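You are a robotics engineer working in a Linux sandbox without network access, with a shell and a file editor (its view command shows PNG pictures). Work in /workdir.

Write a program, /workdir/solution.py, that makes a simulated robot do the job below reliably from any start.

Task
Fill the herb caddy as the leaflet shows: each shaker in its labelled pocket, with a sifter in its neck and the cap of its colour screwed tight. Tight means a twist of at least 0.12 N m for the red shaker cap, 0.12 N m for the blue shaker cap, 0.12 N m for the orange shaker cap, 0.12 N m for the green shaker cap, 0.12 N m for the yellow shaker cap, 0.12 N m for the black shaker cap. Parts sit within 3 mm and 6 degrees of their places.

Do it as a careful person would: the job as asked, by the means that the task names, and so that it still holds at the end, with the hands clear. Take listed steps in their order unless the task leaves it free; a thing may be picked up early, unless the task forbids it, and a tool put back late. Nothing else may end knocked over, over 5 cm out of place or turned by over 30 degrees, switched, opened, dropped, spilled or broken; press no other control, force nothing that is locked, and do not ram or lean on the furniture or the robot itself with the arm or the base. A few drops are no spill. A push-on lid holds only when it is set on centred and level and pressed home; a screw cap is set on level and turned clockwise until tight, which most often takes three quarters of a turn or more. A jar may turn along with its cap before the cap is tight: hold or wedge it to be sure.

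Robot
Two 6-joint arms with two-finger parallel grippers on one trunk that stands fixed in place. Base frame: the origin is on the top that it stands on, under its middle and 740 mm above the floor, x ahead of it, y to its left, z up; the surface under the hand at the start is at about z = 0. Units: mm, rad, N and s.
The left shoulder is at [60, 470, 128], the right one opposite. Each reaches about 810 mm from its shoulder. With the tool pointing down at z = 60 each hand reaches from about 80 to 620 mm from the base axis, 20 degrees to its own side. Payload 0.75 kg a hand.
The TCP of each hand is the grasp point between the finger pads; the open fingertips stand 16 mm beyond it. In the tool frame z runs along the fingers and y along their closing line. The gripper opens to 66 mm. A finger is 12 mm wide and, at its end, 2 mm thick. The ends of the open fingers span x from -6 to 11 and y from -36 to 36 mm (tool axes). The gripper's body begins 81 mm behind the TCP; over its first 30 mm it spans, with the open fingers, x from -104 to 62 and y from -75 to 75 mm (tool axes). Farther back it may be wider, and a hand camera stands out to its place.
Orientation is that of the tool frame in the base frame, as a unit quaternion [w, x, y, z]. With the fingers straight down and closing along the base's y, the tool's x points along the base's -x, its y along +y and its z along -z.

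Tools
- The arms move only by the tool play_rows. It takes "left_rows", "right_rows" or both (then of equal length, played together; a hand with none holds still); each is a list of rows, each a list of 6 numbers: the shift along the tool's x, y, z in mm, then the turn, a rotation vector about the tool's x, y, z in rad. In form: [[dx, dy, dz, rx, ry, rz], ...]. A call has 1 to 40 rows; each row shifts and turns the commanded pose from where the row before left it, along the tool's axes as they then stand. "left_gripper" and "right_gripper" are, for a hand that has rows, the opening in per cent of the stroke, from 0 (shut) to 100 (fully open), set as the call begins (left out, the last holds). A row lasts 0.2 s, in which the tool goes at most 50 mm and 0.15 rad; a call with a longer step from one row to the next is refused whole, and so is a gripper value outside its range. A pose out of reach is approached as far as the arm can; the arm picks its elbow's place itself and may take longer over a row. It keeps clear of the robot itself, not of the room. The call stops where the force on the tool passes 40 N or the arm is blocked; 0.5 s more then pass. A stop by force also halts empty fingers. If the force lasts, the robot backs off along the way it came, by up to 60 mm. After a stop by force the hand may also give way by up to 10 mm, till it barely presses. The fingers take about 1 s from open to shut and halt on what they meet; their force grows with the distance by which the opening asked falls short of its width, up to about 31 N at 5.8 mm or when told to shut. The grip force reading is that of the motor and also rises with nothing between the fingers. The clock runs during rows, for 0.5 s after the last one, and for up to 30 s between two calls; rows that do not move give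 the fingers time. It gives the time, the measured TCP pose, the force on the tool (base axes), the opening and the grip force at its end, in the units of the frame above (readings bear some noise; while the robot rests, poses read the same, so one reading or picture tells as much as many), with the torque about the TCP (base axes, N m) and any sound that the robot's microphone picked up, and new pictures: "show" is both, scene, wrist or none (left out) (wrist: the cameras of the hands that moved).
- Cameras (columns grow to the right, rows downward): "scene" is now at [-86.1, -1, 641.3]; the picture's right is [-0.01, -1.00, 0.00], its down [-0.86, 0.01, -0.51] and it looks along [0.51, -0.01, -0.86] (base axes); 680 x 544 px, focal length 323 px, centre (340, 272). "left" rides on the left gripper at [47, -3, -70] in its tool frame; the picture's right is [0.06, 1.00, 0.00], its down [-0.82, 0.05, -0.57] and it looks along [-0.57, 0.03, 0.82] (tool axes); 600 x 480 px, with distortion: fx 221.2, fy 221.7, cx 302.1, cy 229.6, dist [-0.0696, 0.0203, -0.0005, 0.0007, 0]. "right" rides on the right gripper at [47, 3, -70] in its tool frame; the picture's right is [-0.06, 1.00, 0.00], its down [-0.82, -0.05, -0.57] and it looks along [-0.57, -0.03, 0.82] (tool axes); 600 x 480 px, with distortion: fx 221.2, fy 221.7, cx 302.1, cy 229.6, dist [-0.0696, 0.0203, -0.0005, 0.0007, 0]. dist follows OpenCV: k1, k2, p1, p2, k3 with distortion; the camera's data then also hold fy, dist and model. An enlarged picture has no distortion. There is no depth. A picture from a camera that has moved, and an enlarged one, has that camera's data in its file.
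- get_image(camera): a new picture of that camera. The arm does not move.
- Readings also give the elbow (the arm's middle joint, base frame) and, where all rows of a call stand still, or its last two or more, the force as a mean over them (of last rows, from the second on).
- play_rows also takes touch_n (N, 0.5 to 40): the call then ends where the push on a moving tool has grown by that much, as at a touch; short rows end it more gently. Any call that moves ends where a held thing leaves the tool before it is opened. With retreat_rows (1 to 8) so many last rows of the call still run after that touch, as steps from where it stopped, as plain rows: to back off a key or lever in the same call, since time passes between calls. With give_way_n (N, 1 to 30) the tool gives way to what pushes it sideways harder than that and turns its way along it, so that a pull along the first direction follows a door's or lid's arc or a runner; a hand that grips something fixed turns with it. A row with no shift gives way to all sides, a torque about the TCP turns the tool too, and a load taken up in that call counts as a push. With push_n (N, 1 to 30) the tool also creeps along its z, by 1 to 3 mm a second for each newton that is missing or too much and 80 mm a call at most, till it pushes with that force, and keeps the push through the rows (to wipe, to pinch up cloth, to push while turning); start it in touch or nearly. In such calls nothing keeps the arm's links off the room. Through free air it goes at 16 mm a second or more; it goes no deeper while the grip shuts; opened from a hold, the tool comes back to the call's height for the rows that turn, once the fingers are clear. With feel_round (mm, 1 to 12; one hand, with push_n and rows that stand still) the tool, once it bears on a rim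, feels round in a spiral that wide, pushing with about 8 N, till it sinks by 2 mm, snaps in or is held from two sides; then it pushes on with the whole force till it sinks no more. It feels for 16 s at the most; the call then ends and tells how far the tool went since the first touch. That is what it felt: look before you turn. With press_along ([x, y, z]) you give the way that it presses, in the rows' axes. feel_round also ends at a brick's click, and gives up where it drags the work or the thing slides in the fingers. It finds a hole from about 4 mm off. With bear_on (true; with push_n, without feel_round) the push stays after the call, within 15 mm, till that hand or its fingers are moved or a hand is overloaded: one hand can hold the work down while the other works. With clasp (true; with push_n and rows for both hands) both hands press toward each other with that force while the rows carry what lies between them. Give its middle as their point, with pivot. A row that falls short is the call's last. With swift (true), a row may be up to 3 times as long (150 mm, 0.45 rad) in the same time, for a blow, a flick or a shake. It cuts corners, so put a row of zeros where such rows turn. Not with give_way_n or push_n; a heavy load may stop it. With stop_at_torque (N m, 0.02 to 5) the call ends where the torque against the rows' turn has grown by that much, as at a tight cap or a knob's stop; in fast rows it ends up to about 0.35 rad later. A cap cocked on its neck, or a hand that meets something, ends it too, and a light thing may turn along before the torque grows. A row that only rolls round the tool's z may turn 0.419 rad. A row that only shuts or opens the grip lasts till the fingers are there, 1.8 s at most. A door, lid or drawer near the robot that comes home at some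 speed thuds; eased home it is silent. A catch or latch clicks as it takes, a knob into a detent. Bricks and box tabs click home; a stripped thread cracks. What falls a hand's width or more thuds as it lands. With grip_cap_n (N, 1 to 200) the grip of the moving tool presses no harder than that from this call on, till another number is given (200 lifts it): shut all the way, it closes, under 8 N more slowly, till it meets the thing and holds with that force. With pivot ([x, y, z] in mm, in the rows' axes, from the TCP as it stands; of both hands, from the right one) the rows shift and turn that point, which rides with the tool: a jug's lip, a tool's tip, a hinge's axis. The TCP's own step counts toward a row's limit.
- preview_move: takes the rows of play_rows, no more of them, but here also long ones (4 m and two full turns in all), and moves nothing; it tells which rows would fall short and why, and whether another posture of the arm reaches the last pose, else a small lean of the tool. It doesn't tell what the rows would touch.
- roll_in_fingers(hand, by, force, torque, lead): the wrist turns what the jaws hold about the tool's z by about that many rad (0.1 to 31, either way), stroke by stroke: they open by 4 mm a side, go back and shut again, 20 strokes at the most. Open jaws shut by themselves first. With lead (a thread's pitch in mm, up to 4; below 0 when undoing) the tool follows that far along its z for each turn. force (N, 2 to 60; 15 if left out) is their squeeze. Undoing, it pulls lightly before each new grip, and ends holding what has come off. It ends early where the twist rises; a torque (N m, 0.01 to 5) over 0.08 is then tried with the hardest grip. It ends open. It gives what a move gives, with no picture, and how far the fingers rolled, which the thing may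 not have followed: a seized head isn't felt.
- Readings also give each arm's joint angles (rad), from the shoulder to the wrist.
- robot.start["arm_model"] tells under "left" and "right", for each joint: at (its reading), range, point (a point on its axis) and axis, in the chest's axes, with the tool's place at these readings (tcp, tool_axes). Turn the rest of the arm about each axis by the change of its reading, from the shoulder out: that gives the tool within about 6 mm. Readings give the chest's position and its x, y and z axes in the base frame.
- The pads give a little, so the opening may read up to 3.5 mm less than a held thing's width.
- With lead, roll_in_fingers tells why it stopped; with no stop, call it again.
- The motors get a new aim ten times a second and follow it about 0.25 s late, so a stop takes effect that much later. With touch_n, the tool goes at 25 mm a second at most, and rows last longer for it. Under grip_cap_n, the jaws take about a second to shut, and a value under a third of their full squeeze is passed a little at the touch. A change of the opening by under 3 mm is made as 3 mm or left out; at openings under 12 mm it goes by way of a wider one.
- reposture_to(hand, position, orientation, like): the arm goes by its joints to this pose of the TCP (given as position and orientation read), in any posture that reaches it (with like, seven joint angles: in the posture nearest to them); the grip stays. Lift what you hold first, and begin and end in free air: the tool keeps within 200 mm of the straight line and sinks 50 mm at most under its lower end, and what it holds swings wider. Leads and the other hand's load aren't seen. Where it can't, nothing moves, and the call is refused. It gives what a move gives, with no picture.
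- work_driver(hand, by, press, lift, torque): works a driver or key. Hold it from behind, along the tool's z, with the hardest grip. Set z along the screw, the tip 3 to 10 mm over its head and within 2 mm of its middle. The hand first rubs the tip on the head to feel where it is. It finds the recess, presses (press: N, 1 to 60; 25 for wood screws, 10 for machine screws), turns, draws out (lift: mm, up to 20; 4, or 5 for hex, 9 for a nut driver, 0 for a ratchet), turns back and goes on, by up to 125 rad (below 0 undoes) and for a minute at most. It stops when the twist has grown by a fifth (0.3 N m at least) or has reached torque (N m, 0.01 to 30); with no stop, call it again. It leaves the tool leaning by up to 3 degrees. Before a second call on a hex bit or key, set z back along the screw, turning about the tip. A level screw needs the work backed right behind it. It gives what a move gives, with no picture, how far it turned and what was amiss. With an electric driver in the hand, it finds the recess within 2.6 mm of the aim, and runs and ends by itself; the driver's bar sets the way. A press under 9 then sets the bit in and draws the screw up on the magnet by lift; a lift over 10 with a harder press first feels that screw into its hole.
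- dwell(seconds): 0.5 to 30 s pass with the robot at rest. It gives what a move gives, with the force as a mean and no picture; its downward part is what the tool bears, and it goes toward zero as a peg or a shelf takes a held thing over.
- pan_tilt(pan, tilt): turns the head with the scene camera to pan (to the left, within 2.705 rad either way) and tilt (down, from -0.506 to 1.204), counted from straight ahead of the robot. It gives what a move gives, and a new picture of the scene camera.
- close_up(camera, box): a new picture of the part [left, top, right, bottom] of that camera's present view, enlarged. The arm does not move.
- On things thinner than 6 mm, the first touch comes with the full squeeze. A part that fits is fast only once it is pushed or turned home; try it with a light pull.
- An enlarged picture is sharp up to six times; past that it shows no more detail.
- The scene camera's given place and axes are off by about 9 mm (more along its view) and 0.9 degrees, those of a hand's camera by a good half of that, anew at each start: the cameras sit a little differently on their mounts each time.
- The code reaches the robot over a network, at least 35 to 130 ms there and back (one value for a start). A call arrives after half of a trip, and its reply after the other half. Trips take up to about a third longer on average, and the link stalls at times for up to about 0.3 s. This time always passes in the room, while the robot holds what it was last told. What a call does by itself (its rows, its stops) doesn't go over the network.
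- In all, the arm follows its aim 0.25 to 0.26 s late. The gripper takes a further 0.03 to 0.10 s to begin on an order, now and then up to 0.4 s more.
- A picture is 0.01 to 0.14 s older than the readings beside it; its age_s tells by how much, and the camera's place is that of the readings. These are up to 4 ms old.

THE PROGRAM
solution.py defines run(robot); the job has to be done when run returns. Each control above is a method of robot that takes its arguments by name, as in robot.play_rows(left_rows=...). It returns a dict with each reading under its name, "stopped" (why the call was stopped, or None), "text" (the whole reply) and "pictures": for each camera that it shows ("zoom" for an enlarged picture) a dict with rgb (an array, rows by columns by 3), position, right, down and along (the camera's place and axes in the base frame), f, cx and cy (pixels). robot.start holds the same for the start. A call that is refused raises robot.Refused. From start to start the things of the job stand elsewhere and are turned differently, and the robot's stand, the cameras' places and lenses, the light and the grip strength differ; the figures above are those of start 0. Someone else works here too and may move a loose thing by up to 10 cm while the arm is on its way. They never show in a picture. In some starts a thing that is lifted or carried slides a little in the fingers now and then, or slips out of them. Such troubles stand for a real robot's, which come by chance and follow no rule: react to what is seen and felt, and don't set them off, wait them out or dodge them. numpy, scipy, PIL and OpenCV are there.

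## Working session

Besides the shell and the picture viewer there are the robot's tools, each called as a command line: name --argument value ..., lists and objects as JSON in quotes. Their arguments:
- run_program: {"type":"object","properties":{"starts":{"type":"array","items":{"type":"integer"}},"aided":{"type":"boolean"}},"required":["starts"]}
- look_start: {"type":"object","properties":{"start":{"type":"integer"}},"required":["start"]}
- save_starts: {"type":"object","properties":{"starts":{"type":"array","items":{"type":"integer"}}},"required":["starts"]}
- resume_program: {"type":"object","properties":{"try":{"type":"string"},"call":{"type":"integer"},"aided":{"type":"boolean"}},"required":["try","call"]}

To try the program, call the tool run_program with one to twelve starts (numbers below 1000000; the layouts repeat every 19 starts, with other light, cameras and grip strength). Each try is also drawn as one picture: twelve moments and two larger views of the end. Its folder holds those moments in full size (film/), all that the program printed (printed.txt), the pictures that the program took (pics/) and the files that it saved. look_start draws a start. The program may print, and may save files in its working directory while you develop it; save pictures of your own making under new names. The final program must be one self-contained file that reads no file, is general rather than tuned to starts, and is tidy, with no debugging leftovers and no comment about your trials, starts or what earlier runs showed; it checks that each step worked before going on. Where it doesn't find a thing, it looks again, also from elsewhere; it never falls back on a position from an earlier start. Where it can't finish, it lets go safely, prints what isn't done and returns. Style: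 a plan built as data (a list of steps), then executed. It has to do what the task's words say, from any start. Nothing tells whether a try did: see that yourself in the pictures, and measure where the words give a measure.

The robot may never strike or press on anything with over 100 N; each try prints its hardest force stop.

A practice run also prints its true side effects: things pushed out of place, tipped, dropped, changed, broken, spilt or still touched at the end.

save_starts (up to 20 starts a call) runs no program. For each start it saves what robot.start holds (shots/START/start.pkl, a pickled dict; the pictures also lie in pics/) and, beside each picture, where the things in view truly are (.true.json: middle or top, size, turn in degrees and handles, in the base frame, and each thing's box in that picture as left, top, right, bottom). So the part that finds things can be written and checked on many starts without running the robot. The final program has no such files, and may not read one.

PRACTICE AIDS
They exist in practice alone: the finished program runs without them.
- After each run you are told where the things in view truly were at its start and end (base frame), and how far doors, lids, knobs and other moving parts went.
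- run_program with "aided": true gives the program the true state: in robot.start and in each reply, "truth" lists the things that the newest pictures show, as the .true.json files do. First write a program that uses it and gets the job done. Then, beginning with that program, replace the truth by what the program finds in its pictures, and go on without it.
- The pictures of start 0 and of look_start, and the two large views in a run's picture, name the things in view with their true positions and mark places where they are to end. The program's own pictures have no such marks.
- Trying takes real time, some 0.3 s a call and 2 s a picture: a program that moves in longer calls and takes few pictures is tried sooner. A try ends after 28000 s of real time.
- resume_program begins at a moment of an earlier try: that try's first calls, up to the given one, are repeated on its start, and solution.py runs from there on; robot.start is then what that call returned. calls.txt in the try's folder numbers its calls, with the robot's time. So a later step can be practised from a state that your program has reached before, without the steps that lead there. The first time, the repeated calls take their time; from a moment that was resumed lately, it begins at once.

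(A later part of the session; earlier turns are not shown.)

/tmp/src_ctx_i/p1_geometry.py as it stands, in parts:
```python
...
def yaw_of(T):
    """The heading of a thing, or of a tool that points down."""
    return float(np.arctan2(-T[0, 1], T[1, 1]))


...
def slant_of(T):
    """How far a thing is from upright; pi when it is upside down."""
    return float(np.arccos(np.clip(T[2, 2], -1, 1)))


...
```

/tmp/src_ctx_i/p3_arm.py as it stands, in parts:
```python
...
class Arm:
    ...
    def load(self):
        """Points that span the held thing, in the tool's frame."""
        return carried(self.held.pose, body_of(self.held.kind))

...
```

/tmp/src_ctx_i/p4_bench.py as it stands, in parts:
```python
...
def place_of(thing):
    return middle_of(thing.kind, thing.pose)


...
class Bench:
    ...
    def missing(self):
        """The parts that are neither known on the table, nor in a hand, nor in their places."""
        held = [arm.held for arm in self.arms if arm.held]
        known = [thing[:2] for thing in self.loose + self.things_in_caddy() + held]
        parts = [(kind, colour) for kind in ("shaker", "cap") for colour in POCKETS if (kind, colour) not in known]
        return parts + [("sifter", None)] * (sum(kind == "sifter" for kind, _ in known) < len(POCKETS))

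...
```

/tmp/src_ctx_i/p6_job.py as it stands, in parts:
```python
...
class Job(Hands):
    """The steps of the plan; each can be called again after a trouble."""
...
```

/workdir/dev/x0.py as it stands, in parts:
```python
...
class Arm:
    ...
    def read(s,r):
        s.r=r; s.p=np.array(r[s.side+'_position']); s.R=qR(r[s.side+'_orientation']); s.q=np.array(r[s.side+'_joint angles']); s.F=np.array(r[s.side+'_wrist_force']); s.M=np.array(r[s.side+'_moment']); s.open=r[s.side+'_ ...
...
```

```bash
cd /workdir && cat src/p2_vision.py
```

```text
# ------------------------------------------------------------------ pictures

TABLE_RGB = np.array([200.0, 175.0, 135.0])
# hue, its tolerance, least saturation
TINTS = {"red": (0, 10, 0.42), "orange": (25, 7, 0.58), "yellow": (51, 7, 0.55),
         "green": (128, 26, 0.25), "blue": (218, 16, 0.42)}


def hsv_of(rgb):
    flat = np.ascontiguousarray(rgb, np.float32).reshape(1, -1, 3) / 255
    return np.moveaxis(cv2.cvtColor(flat, cv2.COLOR_RGB2HSV).reshape(np.shape(rgb)), -1, 0)


def likeness(kind, rgb):
    """How much each colour is of a kind, from 0 to 1."""
    if kind == "any":
        return np.ones(np.shape(rgb)[:-1])
    if kind.startswith("not "):
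        return 1 - likeness(kind[4:], rgb)
    hue, saturation, value = hsv_of(rgb)

    def near(middle, tolerance):
        return ramp(-np.abs(wrapped(hue - middle, 360)), -1.6 * tolerance, -0.8 * tolerance)

    if kind == "black":
        return ramp(-value, -0.5, -0.4) * ramp(-saturation * value, -0.13, -0.09)
    if kind == "white":
        return ramp(-saturation, -0.25, -0.15) * ramp(value, 0.2, 0.3)
    if kind == "table":
        return np.maximum(likeness("wood", rgb), ramp(value, 0.86, 0.92) * ramp(-saturation, -0.3, -0.2))
    if kind == "wood":
        return (near(38, 11) * ramp(saturation, 0.13, 0.2) * ramp(-saturation, -0.72, -0.62)
                * ramp(value, 0.25, 0.35))
    middle, tolerance, least = TINTS[kind]
    return near(middle, tolerance) * ramp(saturation, least - 0.05, least + 0.08) * ramp(value, 0.1, 0.16)


def meeting(inner, outer, within, beyond):
    """How well the colours on the two sides of an edge are of the kinds expected there.

    Three kinds are relative to the outer side: "dark", "bright", and "slate", which is darker or bluer.
    """
    if inner not in ("dark", "bright", "slate"):
        return likeness(inner, within) * likeness(outer, beyond)
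    rise = np.log((beyond.mean(-1) + 8) / (within.mean(-1) + 8))
    if inner == "slate":
        warmth, outer_warmth = (np.log((rgb[..., 0] + 8) / (rgb[..., 2] + 8)) for rgb in (within, beyond))
        return ramp(rise + outer_warmth - warmth, 0.05, 0.3) * ramp(-warmth, -0.3, -0.15)
    return ramp(rise if inner == "dark" else -rise, 0.05, 0.3)


def balanced(rgb, gains=(1, 1, 1)):
    """A picture times its gains, in which overexposed wood and orange have their red back."""
    red, green, blue = np.moveaxis(np.asarray(rgb, np.float32) * np.asarray(gains, np.float32), -1, 0)
    hue = np.where(blue > 0.55 * green, 40, np.where(green - blue < 0.72 * (red - blue), 27, 60))
    restored = np.maximum(red, blue + (green - blue) * 60 / hue).astype(np.float32)
    return np.stack([np.where(rgb[..., 0] >= 244, restored, red), green, blue], -1)


def balance_of(rgb):
    """The gains that give the wood in a picture its standard colour; None if little wood shows."""
    some = balanced(rgb[::4, ::4])
    hue, saturation, value = hsv_of(some)
    wood = (hue > 20) & (hue < 70) & (saturation > 0.1) & (saturation < 0.55) & (value > 0.3) & (some[..., 1] < 250)
    return TABLE_RGB / np.median(some[wood], 0) if wood.mean() > 0.06 else None


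def camera_pose(picture):
    u, _, v = np.linalg.svd(np.array([picture["right"], picture["down"], picture["along"]], float).T)
    return pose(u @ v, picture["position"])


class View:
    """A colour-balanced picture, its camera's pose, and a mask of what is known to be in the way."""

    def __init__(self, picture, camera, gains):
        self.image = balanced(picture["rgb"], gains)
        glare = ramp(picture["rgb"].min(2, keepdims=True).astype(np.float32), 205, 240)
        self.image += glare * (self.image.max(2, keepdims=True) - self.image)
        self.focal = np.array([picture["f"], picture.get("fy", picture["f"])], float)
        self.centre = np.array([picture["cx"], picture["cy"]], float) - 0.5
        self.distortion = picture.get("dist")
        self.camera = camera
        self.size = np.array(self.image.shape[1::-1])
        self.clear = np.ones(self.image.shape[:2], np.float32)
        self.maps = {}

    def pixels_of(self, local):
        """Pixels of points given in the camera's frame."""
        flat = local[..., :2] / np.maximum(local[..., 2:], 1.0)
        if self.distortion is not None:
            k1, k2, p1, p2, k3 = self.distortion
            x, y = np.moveaxis(np.clip(flat, -4, 4), -1, 0)
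            r2 = np.minimum(x * x + y * y, 4.5)
            k = 1 + r2 * (k1 + r2 * (k2 + r2 * k3))
            flat = np.stack([x * k + 2 * p1 * x * y + p2 * (r2 + 2 * x * x),
                             y * k + p1 * (r2 + 2 * y * y) + 2 * p2 * x * y], -1)
        return np.clip(flat * self.focal + self.centre, -20000, 20000)

    def pixels(self, points):
        return self.pixels_of(carried(inverse(self.camera), points))

    def sample(self, pixels, image=None):
        image = self.image if image is None else image
        flat = pixels.reshape(-1, 2).astype(np.float32)
        rows = np.vstack([flat, np.zeros((512 - len(flat) % 512, 2), np.float32)]).reshape(-1, 512, 2)
        values = cv2.remap(image, rows, None, cv2.INTER_LINEAR, borderMode=cv2.BORDER_CONSTANT)
        return values.reshape((-1,) + image.shape[2:])[:len(flat)].reshape(pixels.shape[:-1] + image.shape[2:])

    def share(self, kind, points):
        """How much the picture shows this kind of colour at each point."""
        if kind not in self.maps:
            self.maps[kind] = likeness(kind, cv2.GaussianBlur(self.image, (0, 0), 0.7)).astype(np.float32)
        pixels = self.pixels(points)
        return self.sample(pixels, self.maps[kind]) * self.sample(pixels, self.clear)

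    def shows(self, points):
        return self.sample(self.pixels(points), self.clear) > 0.99

    def without(self, bodies):
        """The same view with convex bodies, each given by points, masked."""
        view = copy.copy(self)
        view.clear = self.clear.copy()
        for points in bodies:
            local = carried(inverse(self.camera), points)
            if local[:, 2].min() > 3:
                hull = cv2.convexHull(np.round(self.pixels_of(local)).astype(np.int32))
                cv2.fillConvexPoly(view.clear, hull, 0)
                cv2.polylines(view.clear, [hull], True, 0, 5)
        return view

    def box_round(self, points):
        """The part of the picture that holds these points, as close_up takes it."""
        pixels = self.pixels(points).reshape(-1, 2)
        low, high = np.clip(pixels.min(0), 0, self.size - 20), np.clip(pixels.max(0), 20, self.size)
        return [int(low[0]), int(low[1]), int(np.ceil(high[0])), int(np.ceil(high[1]))]


# ------------------------------------------------------------------ outlines

# Points on an edge, its direction there, a direction to its outer side, the colours on both sides,
# and how many pixels from the edge these are read at least.
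Edge = namedtuple("Edge", "points along out inner outer margin", defaults=[1.5])


def circle(radius, z, count=40):
    out = heading(np.arange(count) * 2 * np.pi / count)
    return radius * out + z * UP, out


def rounded_square(half, corner, z):
    """Points round a square with round corners, and their outward normals."""
    straight = half - corner
    bend = heading(np.radians([15, 35, 55, 75]))
    side = np.array([[half, y, 0] for y in np.linspace(-straight, straight, 11)])
    points = np.vstack([side, [straight, straight, 0] + corner * bend])
    out = np.vstack([np.tile([1.0, 0, 0], (len(side), 1)), bend])
    quarters = [turn(k * np.pi / 2 * UP).T for k in range(4)]
    return np.vstack([points @ q for q in quarters]) + z * UP, np.vstack([out @ q for q in quarters])


def facing(points, out, eye):
    """The cosine between a wall's normal and the way to the eye."""
    way = eye - points
    return np.sum(out * way, 1) / np.linalg.norm(way, axis=1)


def flanks(points, out, eye, heights, inner, outer):
    """The two upright edges along which a wall of this cross-section ends for the eye."""
    across = np.cross(UP, eye) / max(np.hypot(*eye[:2]), 1e-6)
    way = points[:, :2] - eye[:2]
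    angle = np.arctan2(way @ across[:2], way @ -eye[:2] / max(np.hypot(*eye[:2]), 1e-6))
    if np.ptp(angle) > 2.2:
        return []
    ends = [angle.argmin(), angle.argmax()]
    return [Edge(at_height(points[i], 0) + np.outer(heights, UP), np.tile(UP, (len(heights), 1)),
                 np.tile(out[i], (len(heights), 1)), inner, outer) for i in ends]


def caddy_outline(eye, colour=None):
    edges = []
    for name, pocket in POCKETS.items():
        rim = ([(x, s * LABEL_HALF[1], 0, s) for s in (-1, 1) for x in np.linspace(-26, 26, 14)]
               + [(s * LABEL_HALF[0], y, s, 0) for s in (-1, 1) for y in np.linspace(-6, 6, 6)])
        rim = np.array(rim, float)
        out = at_height(rim[:, 2:], 0)
        edges.append(Edge(at_height(rim[:, :2] + pocket + LABEL_SHIFT, CADDY_TOP),
                          np.cross(UP, out), out, name, "wood", 2.0))
    return edges


def shaker_outline(eye, colour):
    """The band's edges where it faces the eye, and the herbs: their top from above, their foot from the side."""
    side_on = eye[2] - HERB_TOP < 0.6 * np.hypot(*eye[:2])
    sides = ("slate" if side_on else "dark", "bright") if colour == "black" else (colour, "not " + colour)
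    points, out = rounded_square(SHAKER_HALF, SHAKER_CORNER, 0)
    along = np.cross(UP, out)
    edges = flanks(points, out, eye, np.linspace(BAND[0] + 3, BAND[1] - 3, 8), *sides)
    for z, way in zip(BAND, (-UP, UP)):
        seen = facing(points + z * UP, out, eye) > 0.1
        edges.append(Edge(points[seen] + z * UP, along[seen], np.tile(way, (seen.sum(), 1)), *sides))
    if side_on:
        points = rounded_square(HERB_HALF, HERB_CORNER, HERB_FOOT)[0]
        seen = facing(points, out, eye) * np.sign(eye[2] - HERB_FOOT) > 0.1
        sides = sides if colour == "black" else ("any", "any")
        return [*edges, *flanks(points, out, eye, np.linspace(HERB_FOOT + 3, BAND[0] - 3, 6), *sides),
                Edge(points[seen], along[seen], np.tile(-UP, (seen.sum(), 1)), *sides)]
    seen = np.abs(facing(points + BAND[1] * UP, out, eye) + 0.14) < 0.14
    edges.append(Edge(points[seen] + BAND[1] * UP, along[seen], out[seen], "dark", "bright"))
    points, out = rounded_square(HERB_HALF, HERB_CORNER, HERB_TOP)
    seen = facing(points, out, eye) > -0.25
    return edges + [Edge(points[seen], along[seen], out[seen], "bright", "dark")]


def ring(radius, z, count, seen, rise, inner, outer):
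    """The part of a circle that `seen` picks by its points and normals; `rise` tips its outer side up."""
    points, out = circle(radius, z, count)
    picked = seen(points, out)
    return Edge(points[picked], np.cross(UP, out[picked]), out[picked] + rise * UP, inner, outer)


def rim_outline(eye, radius, top, bevel, inner, outer, count):
    """A disc's bevelled rim: its silhouette, and the bevel's lower edge where the wall faces the eye."""
    if eye[2] < top:
        return [ring(radius - bevel / 2, top - bevel / 4, count,
                     lambda *wall: facing(*wall, eye) > 0.05, 1, inner, outer)]
    rim, out = circle(radius, top - bevel, count)
    near = facing(rim, out, eye)
    rim += np.where(facing(rim, out + UP, eye)[:, None] < 0, bevel * (UP - out), 0)
    return [Edge(rim[seen], np.cross(UP, out[seen]), way[seen], inner, beyond)
            for seen, way, beyond in ((near < 0, out, outer), (near > 0.08, out - UP, "any"))]


def underside_outline(eye, radius, z, count, inner, outer):
    """The silhouette of a disc's lower edge."""
    side = np.sign(eye[2] - z)
    return ring(radius, z, count, lambda *wall: side * facing(*wall, eye) > 0.05, -1, inner, outer)


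def mouth_outline(eye, radius, count):
    """The edge between a hollow's shadow and the bright rim round it, if the eye looks into it."""
    return ring(radius, 0, count, lambda points, out: points[:, 2] > eye[2], 0, "dark", "bright")


def sifter_outline(eye, colour=None):
    points, out = circle(HOLE_RADIUS, SIFTER_TOP - PLATE * (eye[2] < SIFTER_TOP), 10)
    points = (np.vstack([np.zeros(3), circle(HOLE_RING, 0, 6)[0]])[:, None] + points).reshape(-1, 3)
    out = np.tile(out, (7, 1))
    edges = rim_outline(eye, SIFTER_RADIUS, SIFTER_TOP, SIFTER_BEVEL, "white", "any", 32)
    if eye[2] - SIFTER_TOP > 0.4 * np.hypot(*eye[:2]):
        return [Edge(points, np.cross(UP, out), out, "any", "white"), *edges]
    at_mouth = points + (eye - points) * points[:, 2:] / np.maximum(points[:, 2:] - eye[2], 1)
    seen = apart(at_mouth, np.zeros(2)) < PLUG_BORE - 1
    for radius, heights in ((SIFTER_RADIUS, np.linspace(7, 12.5, 5)), (PLUG_RADIUS, np.linspace(1.5, 5, 3))):
        edges += flanks(*circle(radius, 0, 72), eye, heights, "white", "any")
    return [Edge(points[seen], np.cross(UP, out[seen]), out[seen], "any", "white"), *edges,
            underside_outline(eye, SIFTER_RADIUS, PLUG_TOP, 32, "white", "any"),
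            underside_outline(eye, PLUG_RADIUS, 0, 32, "white", "any"), mouth_outline(eye, PLUG_BORE, 32)]


def cap_outline(eye, colour):
    """A cap is glossy: at its foot any colour will do, and from close by a black one is merely dark."""
    sides = ("dark", "bright") if colour == "black" and np.linalg.norm(eye) < 125 else (colour, "not " + colour)
    return [*flanks(*circle(CAP_RADIUS, 0, 72), eye, np.linspace(3, CAP_TOP - 4, 6), *sides),
            underside_outline(eye, CAP_RADIUS, 0.9, 72, "any", "any" if sides[0] == "dark" else sides[1]),
            mouth_outline(eye, CAP_BORE, 48), *rim_outline(eye, CAP_RADIUS, CAP_TOP, CAP_BEVEL, *sides, 72)]


Kind = namedtuple("Kind", "outline top width symmetry")
KINDS = {"caddy": Kind(caddy_outline, CADDY_TOP, 2 * CADDY_HALF[0], 2 * np.pi),
         "shaker": Kind(shaker_outline, SHAKER_TOP, 2 * SHAKER_HALF, np.pi / 2),
         "sifter": Kind(sifter_outline, SIFTER_TOP, 2 * SIFTER_RADIUS, np.pi / 3),
         "cap": Kind(cap_outline, CAP_TOP, 2 * CAP_RADIUS, None)}


def body_of(kind):
    """Points that span a thing, in its own frame."""
    if kind == "caddy":
        return np.vstack([at_height(grid([-1, 1], [-1, 1]).reshape(-1, 2) * CADDY_HALF, z) for z in (0, CADDY_TOP)])
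    if kind == "shaker":
        return np.vstack([rounded_square(SHAKER_HALF, SHAKER_CORNER, z)[0] for z in (0, 64)]
                         + [circle(18, SHAKER_TOP, 16)[0]])
    if kind == "sifter":
        rings = (PLUG_RADIUS, 0), (SIFTER_RADIUS, PLUG_TOP), (SIFTER_RADIUS, SIFTER_TOP)
        return np.vstack([circle(radius, z, 24)[0] for radius, z in rings])
    return np.vstack([circle(CAP_RADIUS, z, 24)[0] for z in (0, CAP_TOP)])


# ------------------------------------------------------------------ fitting an outline

# seen: the share of the edge points in view that were found; count: how many that is;
# firmness: the information that the picture gave on a nudge of the pose.
Fit = namedtuple("Fit", "pose seen count firmness")


def trace(view, T, edge, reach):
    """Looks across an edge, `reach` mm to each side, for where its two colours meet."""
< truncated lines 298-359 >
...visible.sum(), good.sum(), 1), int(good.sum()), firmness)


# ------------------------------------------------------------------ finding things

def peaks(score, places, least, spacing, most):
    """The indices of the best scores that lie at least `spacing` apart."""
    order = np.argsort(-score, axis=None)[:4000]
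    order = order[score.ravel()[order] > least]
    flat, chosen = places.reshape(-1, places.shape[-1]), []
    while len(order) and len(chosen) < most:
        chosen.append(order[0])
        order = order[np.hypot(*(flat[order, :2] - flat[order[0], :2]).T) > spacing]
    return chosen


def spot_caddy(view, colour, low, high, foot):
    """Rough poses of the caddy: where labels of the right colours lie in bare wood."""
    cell, border = 2, 70
    places = grid(np.arange(low[0] - cell * border, high[0] + cell * border, cell),
                  np.arange(low[1] - cell * border, high[1] + cell * border, cell))
    top = at_height(places, foot + CADDY_TOP)
    maps = {kind: cv2.blur(view.share(kind, top), (3, 3)) for kind in (*POCKETS, "wood")}
    inner = places[border:-border, border:-border]

    def layer(kind, offset):
        i, j = border + np.round(offset / cell).astype(int)
        return maps[kind][i:i + inner.shape[0], j:j + inner.shape[1]]

    yaws = np.radians(np.arange(0, 360, 4))
    scores = []
    for yaw in yaws:
        rotation, score = turn(yaw * UP)[:2, :2], 0
        for name, pocket in POCKETS.items():
            for x in (-22, 0, 22):
                middle = pocket + LABEL_SHIFT + [x, 0]
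                ink = sum(layer(name, rotation @ (middle + [0, y])) for y in (-5, 5))
                wood = np.minimum(*(layer("wood", rotation @ (middle + [0, y])) for y in (-11, 11)))
                score = score + ink * (0.2 + wood)
        scores.append(score)
    best, score = np.argmax(scores, 0), np.max(scores, 0)
    return [standing(at_height(inner.reshape(-1, 2)[i], foot), yaws[best.ravel()[i]])
            for i in peaks(score, inner, max(2.0, 0.6 * score.max()), 30, 3)]


def spot_shaker(view, colour, low, high, foot):
    """Rough poses of a shaker: where its band shows on the faces that are turned to the camera."""
    places = at_height(grid(np.arange(low[0], high[0], 3), np.arange(low[1], high[1], 3)).reshape(-1, 2), foot)
    way = view.camera[:3, 3] - places
    front = places + SHAKER_HALF * heading(np.arctan2(way[:, 1], way[:, 0]))
    places = places[sum(view.share(colour, front + z * UP) for z in (BAND[0] + 4, BAND[1] - 4)) > 1]
    if not len(places):
        return []
    yaws = np.radians(np.arange(0, 90, 10))
    points, out = (part[::2] for part in rounded_square(SHAKER_HALF, SHAKER_CORNER, 0))
    herbs = 0.5 if colour == "black" else -1
    layers = ((BAND[0] - 4, herbs), (BAND[0] + 3, 1), (BAND[1] - 3, 1), (BAND[1] + 5, herbs))
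    scores = []
    for yaw in yaws:
        wall, normal = (part @ turn(yaw * UP).T for part in (points, out))
        wall = places[:, None] + wall
        way = view.camera[:3, 3] - wall - np.mean(BAND) * UP
        slant = np.sum(way * normal, 2) / np.linalg.norm(way, axis=2)
        front, behind = ramp(slant, 0.05, 0.4), slant < 0.1
        band = sum(weight * view.share(colour, wall + z * UP) for z, weight in layers)
        beyond = 1 - view.share("not " + colour, wall + 4 * normal + BAND[1] * UP)
        scores.append(np.sum(band * front, 1) / (front.sum(1) + 1) / (2 + max(2 * herbs, 0))
                      - np.sum(beyond * behind, 1) / (behind.sum(1) + 1))
    best, score = np.argmax(scores, 0), np.max(scores, 0)
    return [standing(places[i], yaws[best[i]] + twist)
            for i in peaks(score, places, 0.2, 6, 8) for twist in (0, np.pi / 4)]


def spot_sifter(view, colour, low, high, foot):
    """Rough poses of sifters: where the pattern of holes shows in white."""
    cell, half = 0.7, 17
    places = grid(np.arange(low[0] - 12, high[0] + 12, cell), np.arange(low[1] - 12, high[1] + 12, cell))
    points = at_height(places, foot + SIFTER_TOP)
    rgb = cv2.GaussianBlur(view.sample(view.pixels(points)), (0, 0), 0.6)
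    plate = cv2.medianBlur(np.clip(0.8 * rgb, 0, 255).astype(np.uint8), 13)
    spots = np.minimum(np.linalg.norm(0.8 * rgb - plate, axis=2), 40).astype(np.float32)
    patch = grid(*[cell * np.arange(-half, half + 1)] * 2)
    yaws = np.radians(np.arange(0, 60, 7.5))
    scores = []
    for yaw in yaws:
        holes = np.vstack([np.zeros(3), HOLE_RING * heading(yaw + np.arange(6) * np.pi / 3)])[:, :2]
        pattern = 1 - ramp(np.linalg.norm(patch[:, :, None] - holes, axis=3).min(2), 1.3, 3.0)
        scores.append(cv2.matchTemplate(spots, pattern.astype(np.float32), cv2.TM_CCOEFF_NORMED))
    inner = np.s_[half:-half, half:-half]
    white = cv2.blur(view.share("white", points), (2 * half, 2 * half))[inner]
    best, score = np.argmax(scores, 0), np.max(scores, 0) * ramp(white, 0.3, 0.55)
    return [standing(at_height(places[inner].reshape(-1, 2)[i], foot), yaws[best.ravel()[i]])
            for i in peaks(score, places[inner], 0.5, 25, 12)]


def spot_cap(view, colour, low, high, foot):
    """Rough poses of a cap: where a disc of its colour ends on the side away from the camera."""
    places = at_height(grid(np.arange(low[0], high[0], 2), np.arange(low[1], high[1], 2)).reshape(-1, 2), foot)
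    places = places[view.share(colour, places + CAP_TOP * UP) > 0.5]
    if not len(places):
        return []
    disc = np.vstack([circle(18, CAP_TOP, 16)[0], circle(9, CAP_TOP, 6)[0]])
    away = places - view.camera[:3, 3]
    beyond = 26 * heading(np.arctan2(away[:, 1], away[:, 0])[:, None] + np.radians(np.arange(-100, 101, 20)))
    score = (view.share(colour, places[:, None] + disc).mean(1)
             - view.share(colour, places[:, None] + beyond + CAP_TOP * UP).mean(1))
    return [standing(places[i]) for i in peaks(score, places, 0.5, 25, 4)]


SPOTTERS = {"caddy": spot_caddy, "shaker": spot_shaker, "sifter": spot_sifter, "cap": spot_cap}
LEAST_SEEN = {"caddy": 0.45, "shaker": 0.48, "sifter": 0.6, "cap": 0.45}
CLEARLY_SEEN = {"shaker": 0.62, "sifter": 0.85, "cap": 0.8}
# A thing that slants by more than this has fallen over.
LEANING = 0.45


def find(view, kind, colour, low, high, doubt, foot=2.0, guess=None):
    """Fits of the things of this kind that stand between two corners, the clearest first.

    A guess is tried as well, and gives the height and the tilt that the fits are drawn to.
    """
    reaches = (1.5, 1.2, 1, 0.8) if kind == "sifter" else (5, 4, 3, 2, 1.2, 0.8)
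    roughs = [] if guess is not None and slant_of(guess) > LEANING else SPOTTERS[kind](view, colour, low, high, foot)
    if guess is not None:
        roughs = [guess] + [like(guess, rough, KINDS[kind].symmetry) for rough in roughs]
    fits = [fit_outline(view, kind, colour, rough, doubt, reaches) for rough in roughs]
    return sorted((fit for fit in fits if fit.seen >= LEAST_SEEN[kind] and fit.count >= 20), key=clarity, reverse=True)


def clarity(fit):
    return fit.seen * np.sqrt(fit.count)


def backing(fit):
    return fit.seen * fit.count


def likelihood(fit):
    """A fit's backing, raised if the thing stands or lies flat."""
    return backing(fit) * (1.2 if abs(wrapped(slant_of(fit.pose), np.pi / 2)) < 0.16 else 1)


def like(guess, rough, symmetry):
    """The guess, moved to a rough place and turned to the nearest match of its heading."""
    twist = wrapped(yaw_of(rough) - yaw_of(guess), symmetry) if symmetry else 0.0
    return pose(guess[:3, :3] @ turn(twist * UP), at_height(rough[:3, 3], guess[2, 3]))


def find_near(view, kind, colour, guess, within, doubt):
    """The clearest fit of a thing that is thought to be within some mm of a pose, or None."""
    place = guess[:3, 3]
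    fits = find(view, kind, colour, place[:2] - within, place[:2] + within, doubt, place[2], guess)
    return fits[0] if fits else None


# ------------------------------------------------------------------ things that have fallen over

# The slants, in degrees, at which a fallen thing is sought.
SLANTS = {"shaker": (15, 30, 50, 70, 90, 110), "sifter": (25, 55, 90, 125, 155, 180),
          "cap": (25, 55, 90, 125, 155, 180)}


def middle_of(kind, T):
    return carried(T, KINDS[kind].top / 2 * UP)


def bottom_of(kind, T):
    return carried(T, body_of(kind))[:, 2].min()


def resting(kind, rotation, place, floor):
    """The pose of a thing, so turned, with its middle over a place and its lowest point on a floor."""
    T = pose(rotation)
    return pose(rotation, at_height(place - middle_of(kind, T), floor - bottom_of(kind, T)))


def agreement(view, kind, colour, T, shifts):
    """How well the picture shows a thing's outline at this pose, for each of some shifts."""
    scores = []
    for edge in KINDS[kind].outline(carried(inverse(T), view.camera[:3, 3]), colour):
        within, beyond = (view.pixels(carried(T, edge.points + side * edge.out) + shifts[:, None]) for side in (-2, 2))
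        if len(edge.points):
            within, beyond, clear = view.sample(within), view.sample(beyond), view.sample(within, view.clear)
            jump = ramp(np.linalg.norm(within - beyond, axis=2), 10, 40)
            scores.append(clear * jump * meeting(edge.inner, edge.outer, within, beyond))
    return np.hstack(scores).mean(1)


def level_shifts(within, step):
    return at_height(grid(*[np.arange(-within, within + 0.1, step)] * 2).reshape(-1, 2), 0)


def likeliest(view, kind, colour, roughs, shifts, count):
    """The rough poses that agree best with the picture, each at its best shift."""
    scores = np.array([agreement(view, kind, colour, T, shifts) for T in roughs])
    return [shifted(roughs[k], shifts[scores[k].argmax()]) for k in np.argsort(-scores.max(1))[:count]]


def tipped(kind, T, angles):
    """A thing's pose, tipped about its middle to eight sides by each of these angles."""
    return [T @ about(KINDS[kind].top / 2 * UP, turn(angle * side))
            for angle in angles for side in heading(np.arange(8) * np.pi / 4)]


def find_tipped(view, kind, colour, guess, within, doubt):
    """As find_near; but where that is not clear, it tries shifts of the guess, then also tips a disc to each side."""
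    best = find_near(view, kind, colour, guess, within, doubt)
    shifts, groups = level_shifts(within, min(within / 6, 2)), [([guess], doubt)]
    if kind != "shaker":
        groups.append((tipped(kind, guess, [0.17, 0.34, 0.51]), (3, 3, 3, 0.1, 0.1, 0.15)))
    for roughs, leeway in groups:
        if best is None or best.seen < CLEARLY_SEEN[kind]:
            fit = max((fit_outline(view, kind, colour, rough, leeway, (2.5, 2, 1.5, 1.2, 1, 0.8))
                       for rough in likeliest(view, kind, colour, roughs, shifts, 8)), key=backing)
            if fit.seen >= CLEARLY_SEEN[kind] and backing(fit) > (20 if best is None else 1.1 * backing(best)):
                best = fit
    return best


def find_held(view, kind, colour, guess, tool, trust):
    """The fit of a thing that is centred between the pads, or None.

    It counts as having slid or swung there only if that fits `trust` times as well as the guess.
    """
    best = fit_outline(view, kind, colour, guess, (2, 1, 2, 0.015, 0.01, 0.1), (3, 2.5, 2, 1.5, 1.2, 1, 0.8), tool)
    swung = [about(tool[:3, 3], turn(pitch * tool[:3, 1])) @ guess for pitch in np.arange(-0.64, 0.65, 0.08)]
    slides = grid(np.arange(-10, 11, 2), np.arange(-10, 21, 2)).reshape(-1, 2) @ tool[:3, [0, 2]].T
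    other = max((fit_outline(view, kind, colour, rough, (3, 1, 3, 0.015, 0.05, 0.1), (2, 1.5, 1.2, 1, 0.8), tool)
                 for rough in likeliest(view, kind, colour, swung, slides, 8)), key=backing)
    best = other if backing(other) > trust * backing(best) else best
    return best if best.seen >= LEAST_SEEN[kind] and best.count >= 20 else None


def right_way_round(view, T):
    """A lying shaker's pose, or that pose turned end for end: its herbs reach on from the band to its foot."""
    front = heading(bearing(carried(inverse(T), view.camera[:3, 3])))

    def colours(offsets):
        spots = grid(np.arange(-12, 13, 2), np.mean(BAND) + np.asarray(offsets)).reshape(-1, 2)
        points = carried(T, 16 * front + spots[:, :1] * np.cross(UP, front) + spots[:, 1:] * UP)
        return np.log(view.sample(view.pixels(points)) + 10)

    def herb_share(side):
        change = colours(side * np.arange(26, 34)) - np.median(colours([-18, -16, 16, 18]), 0)
        return np.mean(ramp(-np.linalg.norm(3 * change - 2 * change.mean(1, keepdims=True), axis=1), -0.4, -0.1))

    return T if herb_share(-1) > herb_share(1) else T @ about(np.mean(BAND) * UP, turn([np.pi, 0, 0]))


def right_way_up(view, T):
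    """A cap's pose, or that pose turned over: from above, its hollow is darker than the rim round it."""
    over = about(CAP_TOP / 2 * UP, turn([np.pi, 0, 0]))
    upright = T if T[2, 2] > 0 else T @ over
    rim, inside = (view.sample(view.pixels(carried(upright, circle(radius, CAP_TOP)[0]))).mean(-1) + 8
                   for radius in (CAP_BORE + 0.7, CAP_BORE - 2.5))
    return upright @ over if np.median(rim / inside) > 1.2 else upright


def find_fallen(view, kind, colour, low, high, doubt, foot=2.0, guess=None):
    """Fits of things of this kind that lie or lean between two corners, or near a guess; the likeliest first."""
    places = at_height(grid(np.arange(low[0], high[0], 3), np.arange(low[1], high[1], 3)), foot + KINDS[kind].top / 2)
    blots = cv2.blur(view.share(colour or "white", places), (9, 9))
    if kind == "sifter":
        grey = np.log(view.sample(view.pixels(places)).mean(-1) + 10)
        blots *= ramp(cv2.blur(np.abs(cv2.Laplacian(grey, -1)), (7, 7)), 0.0, 0.4)
    groups = [] if guess is None else [[guess], tipped(kind, guess, [0.17])]
    for place in places.reshape(-1, 3)[peaks(blots, places, 0.3, 25, 8)]:
        for slant in np.radians(SLANTS[kind]):
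            yaws = np.radians(np.arange(0, 360 if np.sin(slant) > 0.1 else 60, 15))
            spins = np.arange(4 if kind == "shaker" and slant < 1 else 1) * np.pi / 8
            groups.append([resting(kind, turn(yaw * UP) @ turn([0, slant, 0]) @ turn(spin * UP), place, foot)
                           for yaw in yaws for spin in spins])

    def fits_of(roughs, shifts):
        for rough in likeliest(view, kind, colour, roughs, shifts, 3):
            T = fit_outline(view, kind, colour, rough, doubt, (3, 2.5, 2)).pose
            T = right_way_round(view, T) if kind == "shaker" and slant_of(T) > 0.9 else T
            yield fit_outline(view, kind, colour, T, doubt, (2, 1.5, 1.2, 0.8))

    fits = [fit for roughs in groups for fit in fits_of(roughs, level_shifts(15, 2.5))]
    for best in sorted(fits, key=backing)[-2:]:
        fits += [fit for rough in tipped(kind, best.pose, [0.17]) for fit in fits_of([rough], level_shifts(3, 1.5))]
    return sorted((fit for fit in fits if fit.seen >= 0.58 and fit.count >= 40), key=likelihood, reverse=True)
```

```bash
cd /workdir && cat src/p1_geometry.py; cat runs/055_start310/pics/007_zoom.json; ls shots | head -50 | tr '\n' ' '; cat dev/sub.py
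```

```text
"""Fills the herb caddy as its leaflet shows: shakers, then sifters, then caps.

Lengths are in mm and angles in rad.  A pose is a 4 x 4 matrix.  The world frame is the
base frame as the scene camera sees it; both arms are calibrated to it on the caddy's labels.
"""
import copy
from collections import deque, namedtuple
from contextlib import suppress

import cv2
import numpy as np
from scipy.optimize import least_squares
from scipy.spatial.transform import Rotation

# ------------------------------------------------------------------ the things

# The leaflet's view from above: each pocket's middle in the caddy's frame.
POCKETS = {"green": (-76, 48), "red": (0, 48), "orange": (76, 48),
           "yellow": (-76, -34), "black": (0, -34), "blue": (76, -34)}
CADDY_HALF, CADDY_TOP, POCKET_FLOOR = np.array([120.0, 85.0]), 34.0, 12.0
LABEL_HALF, LABEL_SHIFT = np.array([28.0, 8.0]), np.array([0.0, -37.6])
SHAKER_HALF, SHAKER_TOP, SHAKER_CORNER, BAND = 21.15, 74.0, 7.2, (26.4, 52.4)
HERB_HALF, HERB_CORNER, HERB_FOOT, HERB_TOP = 18.6, 7.5, 4.5, 55.4
SIFTER_RADIUS, SIFTER_TOP, SIFTER_BEVEL = 17.8, 14.0, 1.1
HOLE_RADIUS, HOLE_RING, PLATE, PLUG_RADIUS, PLUG_BORE, PLUG_TOP = 2.0, 8.43, 2.0, 14.0, 12.4, 6.0
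CAP_RADIUS, CAP_BORE, CAP_TOP, CAP_BEVEL, THREAD_PITCH = 21.9, 19.5, 22.4, 1.5, 4.0
# How high a sifter's foot stands in its shaker, which is also where a cap meets the thread; and a tight cap's.
NECK, SCREWED_DOWN = 68.0, 63.0


class Trouble(Exception):
    """A step cannot be finished."""


# ------------------------------------------------------------------ geometry

UP = np.array([0.0, 0.0, 1.0])
DOWN = np.diag([-1.0, 1.0, -1.0])


def turn(vector):
    return Rotation.from_rotvec(vector).as_matrix()


def turn_of(rotation):
    return Rotation.from_matrix(rotation).as_rotvec()


def pose(rotation=None, place=(0, 0, 0)):
    T = np.eye(4)
    if rotation is not None:
        T[:3, :3] = rotation
    T[:3, 3] = place
    return T


def inverse(T):
    return pose(T[:3, :3].T, -T[:3, :3].T @ T[:3, 3])


def carried(T, points):
    return np.asarray(points, float) @ T[:3, :3].T + T[:3, 3]


def nudge(step):
    """The pose given by a shift and a rotation vector."""
    return pose(turn(step[3:]), step[:3])


def nudge_of(T):
    return np.r_[T[:3, 3], turn_of(T[:3, :3])]


def shifted(T, by):
    return pose(None, by) @ T


def raised(T, z):
    """The same pose, at this height at least."""
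    return shifted(T, max(z - T[2, 3], 0) * UP)


def way_between(T, target):
    """The shift and the turn, in world axes, that lead from one pose to another."""
    return np.r_[target[:3, 3] - T[:3, 3], turn_of(target[:3, :3] @ T[:3, :3].T)]


def standing(place, yaw=0.0):
    """The pose of an upright thing whose foot is at this place."""
    return pose(turn(yaw * UP), place)


def pointing_down(place, yaw):
    """A vertical tool pose; its camera looks along the heading yaw."""
    return pose(turn(yaw * UP) @ DOWN, place)


def yaw_of(T):
    """The heading of a thing, or of a tool that points down."""
    return float(np.arctan2(-T[0, 1], T[1, 1]))


def tilt_of(T):
    return float(np.arccos(np.clip(abs(T[2, 2]), 0, 1)))


def slant_of(T):
    """How far a thing is from upright; pi when it is upside down."""
    return float(np.arccos(np.clip(T[2, 2], -1, 1)))


def about(point, rotation):
    """The motion that turns things round a point."""
    return pose(rotation, point - rotation @ point)


def wrapped(angle, period=2 * np.pi):
    return (angle + period / 2) % period - period / 2


def heading(angle):
    """Level unit vectors for one angle or for many."""
    angle = np.asarray(angle, float)
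    return np.stack([np.cos(angle), np.sin(angle), 0 * angle], -1)


def bearing(vector):
    return float(np.arctan2(vector[1], vector[0]))


def apart(a, b):
    """The level distance between places."""
    return np.linalg.norm(np.asarray(a)[..., :2] - np.asarray(b)[..., :2], axis=-1)


def at_height(flat, z):
    flat = np.asarray(flat, float)[..., :2]
    return np.concatenate([flat, np.full(flat.shape[:-1] + (1,), z)], -1)


def grid(xs, ys):
    return np.stack(np.meshgrid(xs, ys, indexing="ij"), -1).astype(float)


def ramp(value, low, high):
    return np.clip((value - low) / (high - low), 0, 1)


{"position": [-86.9, -4.1, 640.7], "right": [-0.0558, -0.9984, 0.0], "down": [-0.8633, 0.0483, -0.5023], "along": [0.5015, -0.028, -0.8647], "f": 826.7, "cx": 361.5, "cy": 261.2, "age_s": 0.126}0 1 10 11 116 117 12 13 135 136 14 15 154 155 16 17 173 174 18 192 193 2 21 22 3 4 40 41 5 59 6 60 7 78 79 8 9 97 98 def sub(p,*prs):
    p='/workdir/'+p; s=open(p).read()
    for a,b in zip(prs[::2],prs[1::2]):
        assert a in s,a
        s=s.replace(a,b)
    open(p,'w').write(s)
def between(p,a,b,new):
    p='/workdir/'+p; s=open(p).read(); i=s.index(a); j=s.index(b,i) if b else len(s)
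    open(p,'w').write(s[:i]+new+s[j:])
```

```bash
cd /workdir && cat > dev/offs.py <<'E'
"""offline survey from a run folder: python3 dev/offs.py RUNDIR [first scene pic index]"""
import sys,glob,json,pickle,os,numpy as np
from PIL import Image
src='\n\n\n'.join(open(f).read() for f in sorted(glob.glob('/workdir/src/p*.py')))
G={'__name__':'sol'}; exec(compile(src,'sol','exec'),G); globals().update({k:v for k,v in G.items() if k!='__name__'})
np.set_printoptions(precision=1,suppress=True,linewidth=200)
def pic(f):
    d=json.load(open(f[:-4]+'.json')); d['rgb']=np.array(Image.open(f).convert('RGB')); return d
class Fake:
    class Refused(Exception): pass
    def __init__(s,d,k=0):
        s.start=pickle.load(open('/workdir/shots/0/start.pkl','rb'))
        fs=sorted(glob.glob(d+'/pics/*.png')); i=[n for n,f in enumerate(fs) if f.endswith('_scene.png') and not f.endswith('000_scene.png')][k]
        s.fs=fs[i:i+4]
    def get_image(s,camera): return {'pictures':{'scene':pic(s.fs.pop(0))}}
    def close_up(s,camera,box): return {'pictures':{'zoom':pic(s.fs.pop(0))}}
def survey(d,k=0):
    j=Job(Fake(d,k)); j.park=lambda a:None; j.survey(); return j
if __name__=='__main__':
    j=survey(sys.argv[1])
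    print(j.caddy[:3,3],np.degrees(yaw_of(j.caddy)))
    for t in j.loose: print(t.kind,t.colour,place_of(t),round(np.degrees(slant_of(t.pose))))
    print(j.missing(),[(t.kind,t.colour,place_of(t)) for t in j.hints])
E
python3 dev/offs.py runs/055_start310
cat > solution.py <<'E'
def run(robot):
    s=robot.start
    print({k:v for k,v in s.items() if k.startswith('right') or k in('stopped','time')})
    print(s.get('text'))
    r=robot.get_image(camera='scene')
    for t in r['truth']: print(t)
E
```

```text
[349.1 -41.9   0. ] 177.93041893719246
shaker green [431.5 243.3  39.6] 0
shaker red [ 448.4 -236.9   39.7] 0
shaker orange [ 453.5 -380.6   41. ] 0
shaker yellow [427.1 315.4  39. ] 0
shaker black [ 451.9 -309.4   39.1] 0
shaker blue [435.5 171.4  40.4] 0
cap green [ 374.4 -239.7   15.6] 0
cap red [354.7 310.9  13.2] 0
cap orange [363.5 166.8  13.9] 0
cap yellow [ 378.2 -312.2   14.6] 0
cap black [ 382.5 -385.4   13.2] 0
cap blue [358.8 238.7  13.9] 0
sifter None [286.4 234.4   8.8] 0
sifter None [291.7 162.7   7.9] 0
sifter None [281.7 306.3   9. ] 0
sifter None [ 306.  -315.9    8.9] 0
sifter None [ 303.3 -243.8    8.1] 0
sifter None [ 288.6 -375.2    8.7] 0
[] []
```

resume_program --try "055_start310" --call 83 --aided true

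```text
start 310: the program ran to its end; ended at 145 s after 1 calls; force stops 0; side effects: hs seasoning is still touched; picture: runs/057_start310/film.png
truly, at the start (base frame, mm): bamboo herb caddy middle [352.0, -29.0, 17.0], turned 178.0 degrees; garlic shaker middle [431.0, 326.0, 41.0], turned -92.0 degrees; white sifter middle [285.0, 317.0, 11.0], turned -87.0 degrees; oregano shaker middle [435.0, 254.0, 41.0], turned -83.0 degrees; white sifter middle [289.0, 245.0, 11.0], turned -87.0 degrees; salt shaker middle [439.0, 182.0, 41.0], turned -79.0 degrees; white sifter middle [294.0, 173.0, 11.0], turned -87.0 degrees; chilli shaker middle [449.0, -226.0, 41.0], turned -93.0 degrees; white sifter middle [303.0, -231.0, 11.0], turned -88.0 degrees; pepper shaker middle [452.0, -298.0, 41.0], turned -84.0 degrees; white sifter middle [306.0, -303.0, 11.0], turned -88.0 degrees; seasoning shaker middle [454.0, -370.0, 41.0], turned -80.0 degrees; white sifter middle [288.0, -362.0, 11.0], turned 40.0 degrees; red shaker cap middle [358.0, 321.0, 15.0], turned -87.0 degrees; blue shaker cap middle [362.0, 250.0, 15.0], turned -87.0 degrees; orange shaker cap middle [366.0, 178.0, 15.0], turned -87.0 degrees
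truly, at the end (base frame, mm): bamboo herb caddy middle [332.0, -63.0, 17.0], turned 179.0 degrees; garlic shaker middle [431.0, 326.0, 41.0], turned -92.0 degrees; white sifter middle [285.0, 317.0, 11.0], turned -87.0 degrees; oregano shaker middle [435.0, 254.0, 41.0], turned -83.0 degrees; white sifter middle [289.0, 245.0, 11.0], turned -87.0 degrees; salt shaker middle [439.0, 182.0, 41.0], turned -79.0 degrees; white sifter middle [294.0, 173.0, 11.0], turned -87.0 degrees; chilli shaker middle [449.0, -226.0, 41.0], turned -93.0 degrees; white sifter middle [303.0, -231.0, 11.0], turned -88.0 degrees; pepper shaker middle [452.0, -298.0, 41.0], turned -84.0 degrees; white sifter middle [306.0, -303.0, 11.0], turned -88.0 degrees; seasoning shaker middle [455.0, -370.0, 42.0], turned -79.0 degrees; white sifter middle [288.0, -362.0, 11.0], turned 40.0 degrees; red shaker cap middle [358.0, 321.0, 15.0], turned -87.0 degrees; blue shaker cap middle [362.0, 250.0, 15.0], turned -87.0 degrees; orange shaker cap middle [366.0, 178.0, 15.0], turned -87.0 degrees
t_opening: 35.3
right_grasp_force: 32.5
right_joint angles: [0.279, 0.223, 0.0, 1.777, -0.047, 1.093, -1.477]
right_elbow: [180.1, -436.1, 407.1]
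chest position: [-0.0, -0.1, 128.0]
chest axes: [[1.0, 0.0, 0.0], [0.0, 1.0, 0.0], [0.0, 0.0, 1.0]]
head pan, tilt: [-0.056, 1.044]
{'name': 'bamboo herb caddy', 'centre': [332.0, -63.0, 17.0], 'size': [240.0, 170.0, 34.0], 'yaw': 179.0, 'tilt': 0, 'foot_top_z': [0.0, 34.0]}
{'name': 'garlic shaker', 'centre': [431.0, 326.0, 41.0], 'size': [42.0, 42.0, 74.0], 'yaw': -92.0, 'tilt': 0, 'foot_top_z': [4.0, 78.0]}
{'name': 'white sifter', 'centre': [285.0, 317.0, 11.0], 'size': [36.0, 36.0, 14.0], 'yaw': -87.0, 'tilt': 0, 'foot_top_z': [4.0, 18.0]}
{'name': 'oregano shaker', 'centre': [435.0, 254.0, 41.0], 'size': [42.0, 42.0, 74.0], 'yaw': -83.0, 'tilt': 0, 'foot_top_z': [4.0, 78.0]}
{'name': 'white sifter', 'centre': [289.0, 245.0, 11.0], 'size': [36.0, 36.0, 14.0], 'yaw': -87.0, 'tilt': 0, 'foot_top_z': [4.0, 18.0]}
{'name': 'salt shaker', 'centre': [439.0, 182.0, 41.0], 'size': [42.0, 42.0, 74.0], 'yaw': -79.0, 'tilt': 0, 'foot_top_z': [4.0, 78.0]}
{'name': 'white sifter', 'centre': [294.0, 173.0, 11.0], 'size': [36.0, 36.0, 14.0], 'yaw': -87.0, 'tilt': 0, 'foot_top_z': [4.0, 18.0]}
{'name': 'chilli shaker', 'centre': [449.0, -226.0, 41.0], 'size': [42.0, 42.0, 74.0], 'yaw': -93.0, 'tilt': 0, 'foot_top_z': [4.0, 78.0]}
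{'name': 'white sifter', 'centre': [303.0, -231.0, 11.0], 'size': [36.0, 36.0, 14.0], 'yaw': -88.0, 'tilt': 0, 'foot_top_z': [4.0, 18.0]}
{'name': 'pepper shaker', 'centre': [452.0, -298.0, 41.0], 'size': [42.0, 42.0, 74.0], 'yaw': -84.0, 'tilt': 0, 'foot_top_z': [4.0, 78.0]}
{'name': 'white sifter', 'centre': [306.0, -303.0, 11.0], 'size': [36.0, 36.0, 14.0], 'yaw': -88.0, 'tilt': 0, 'foot_top_z': [4.0, 18.0]}
{'name': 'seasoning shaker', 'centre': [455.0, -370.0, 42.0], 'size': [42.0, 42.0, 74.0], 'yaw': -79.0, 'tilt': 2, 'foot_top_z': [4.0, 79.0]}
{'name': 'white sifter', 'centre': [288.0, -362.0, 11.0], 'size': [36.0, 36.0, 14.0], 'yaw': 40.0, 'tilt': 0, 'foot_top_z': [4.0, 18.0]}
{'name': 'red shaker cap', 'centre': [358.0, 321.0, 15.0], 'size': [44.0, 44.0, 22.0], 'yaw': -87.0, 'tilt': 0, 'foot_top_z': [4.0, 27.0]}
{'name': 'blue shaker cap', 'centre': [362.0, 250.0, 15.0], 'size': [44.0, 44.0, 22.0], 'yaw': -87.0, 'tilt': 0, 'foot_top_z': [4.0, 27.0]}
{'name': 'orange shaker cap', 'centre': [366.0, 178.0, 15.0], 'size': [44.0, 44.0, 22.0], 'yaw': -87.0, 'tilt': 0, 'foot_top_z': [4.0, 27.0]}
```

resume_program --try "055_start310" --call 84 --aided true

```text
start 310: the program ran to its end; ended at 151 s after 1 calls; force stops 0; side effects: hs seasoning is still touched; picture: runs/058_start310/film.png
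truly, at the start (base frame, mm): bamboo herb caddy middle [352.0, -29.0, 17.0], turned 178.0 degrees; garlic shaker middle [431.0, 326.0, 41.0], turned -92.0 degrees; white sifter middle [285.0, 317.0, 11.0], turned -87.0 degrees; oregano shaker middle [435.0, 254.0, 41.0], turned -83.0 degrees; white sifter middle [289.0, 245.0, 11.0], turned -87.0 degrees; salt shaker middle [439.0, 182.0, 41.0], turned -79.0 degrees; white sifter middle [294.0, 173.0, 11.0], turned -87.0 degrees; chilli shaker middle [449.0, -226.0, 41.0], turned -93.0 degrees; white sifter middle [303.0, -231.0, 11.0], turned -88.0 degrees; pepper shaker middle [452.0, -298.0, 41.0], turned -84.0 degrees; white sifter middle [306.0, -303.0, 11.0], turned -88.0 degrees; seasoning shaker middle [454.0, -370.0, 41.0], turned -80.0 degrees; white sifter middle [288.0, -362.0, 11.0], turned 40.0 degrees; red shaker cap middle [358.0, 321.0, 15.0], turned -87.0 degrees; blue shaker cap middle [362.0, 250.0, 15.0], turned -87.0 degrees; orange shaker cap middle [366.0, 178.0, 15.0], turned -87.0 degrees
truly, at the end (base frame, mm): bamboo herb caddy middle [335.0, -33.0, 17.0], turned 168.0 degrees; garlic shaker middle [431.0, 326.0, 41.0], turned -92.0 degrees; white sifter middle [285.0, 317.0, 11.0], turned -87.0 degrees; oregano shaker middle [435.0, 254.0, 41.0], turned -83.0 degrees; white sifter middle [289.0, 245.0, 11.0], turned -87.0 degrees; salt shaker middle [439.0, 182.0, 41.0], turned -79.0 degrees; white sifter middle [294.0, 173.0, 11.0], turned -87.0 degrees; chilli shaker middle [418.0, -203.0, 41.0], turned -96.0 degrees; white sifter middle [227.0, -157.0, 28.0], turned -85.0 degrees; pepper shaker middle [417.0, -274.0, 41.0], turned -87.0 degrees; white sifter middle [239.0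, -249.0, 11.0], turned -36.0 degrees; seasoning shaker middle [255.0, -123.0, 63.0], turned 0.0 degrees; white sifter middle [250.0, -330.0, 11.0], turned 37.0 degrees; red shaker cap middle [358.0, 321.0, 15.0], turned -87.0 degrees; blue shaker cap middle [362.0, 250.0, 15.0], turned -87.0 degrees; orange shaker cap middle [366.0, 178.0, 15.0], turned -87.0 degrees
98, 0.213, 0.0, 1.71, -0.044, 1.21, -2.012]
right_elbow: [115.0, -362.0, 409.0]
right joints allow a turn about the tool's z of: [5.061, -1.047]
chest position: [-0.0, -0.1, 128.0]
chest axes: [[1.0, 0.0, 0.0], [0.0, 1.0, 0.0], [0.0, 0.0, 1.0]]
head pan, tilt: [-0.056, 1.044]
{'name': 'bamboo herb caddy', 'centre': [335.0, -33.0, 17.0], 'size': [240.0, 170.0, 34.0], 'yaw': 168.0, 'tilt': 0, 'foot_top_z': [0.0, 34.0]}
{'name': 'garlic shaker', 'centre': [431.0, 326.0, 41.0], 'size': [42.0, 42.0, 74.0], 'yaw': -92.0, 'tilt': 0, 'foot_top_z': [4.0, 78.0]}
{'name': 'white sifter', 'centre': [285.0, 317.0, 11.0], 'size': [36.0, 36.0, 14.0], 'yaw': -87.0, 'tilt': 0, 'foot_top_z': [4.0, 18.0]}
{'name': 'oregano shaker', 'centre': [435.0, 254.0, 41.0], 'size': [42.0, 42.0, 74.0], 'yaw': -83.0, 'tilt': 0, 'foot_top_z': [4.0, 78.0]}
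{'name': 'white sifter', 'centre': [289.0, 245.0, 11.0], 'size': [36.0, 36.0, 14.0], 'yaw': -87.0, 'tilt': 0, 'foot_top_z': [4.0, 18.0]}
{'name': 'salt shaker', 'centre': [439.0, 182.0, 41.0], 'size': [42.0, 42.0, 74.0], 'yaw': -79.0, 'tilt': 0, 'foot_top_z': [4.0, 78.0]}
{'name': 'white sifter', 'centre': [294.0, 173.0, 11.0], 'size': [36.0, 36.0, 14.0], 'yaw': -87.0, 'tilt': 0, 'foot_top_z': [4.0, 18.0]}
{'name': 'chilli shaker', 'centre': [418.0, -203.0, 41.0], 'size': [42.0, 42.0, 74.0], 'yaw': -96.0, 'tilt': 0, 'foot_top_z': [4.0, 78.0]}
{'name': 'white sifter', 'centre': [227.0, -157.0, 28.0], 'size': [36.0, 36.0, 14.0], 'yaw': -85.0, 'tilt': 88, 'foot_top_z': [7.0, 50.0]}
{'name': 'pepper shaker', 'centre': [417.0, -274.0, 41.0], 'size': [42.0, 42.0, 74.0], 'yaw': -87.0, 'tilt': 0, 'foot_top_z': [4.0, 78.0]}
{'name': 'white sifter', 'centre': [239.0, -249.0, 11.0], 'size': [36.0, 36.0, 14.0], 'yaw': -36.0, 'tilt': 0, 'foot_top_z': [4.0, 18.0]}
{'name': 'seasoning shaker', 'centre': [255.0, -123.0, 63.0], 'size': [42.0, 42.0, 74.0], 'yaw': 0.0, 'tilt': 8, 'foot_top_z': [23.0, 103.0]}
{'name': 'white sifter', 'centre': [250.0, -330.0, 11.0], 'size': [36.0, 36.0, 14.0], 'yaw': 37.0, 'tilt': 0, 'foot_top_z': [4.0, 18.0]}
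{'name': 'red shaker cap', 'centre': [358.0, 321.0, 15.0], 'size': [44.0, 44.0, 22.0], 'yaw': -87.0, 'tilt': 0, 'foot_top_z': [4.0, 27.0]}
{'name': 'blue shaker cap', 'centre': [362.0, 250.0, 15.0], 'size': [44.0, 44.0, 22.0], 'yaw': -87.0, 'tilt': 0, 'foot_top_z': [4.0, 27.0]}
{'name': 'orange shaker cap', 'centre': [366.0, 178.0, 15.0], 'size': [44.0, 44.0, 22.0], 'yaw': -87.0, 'tilt': 0, 'foot_top_z': [4.0, 27.0]}
```

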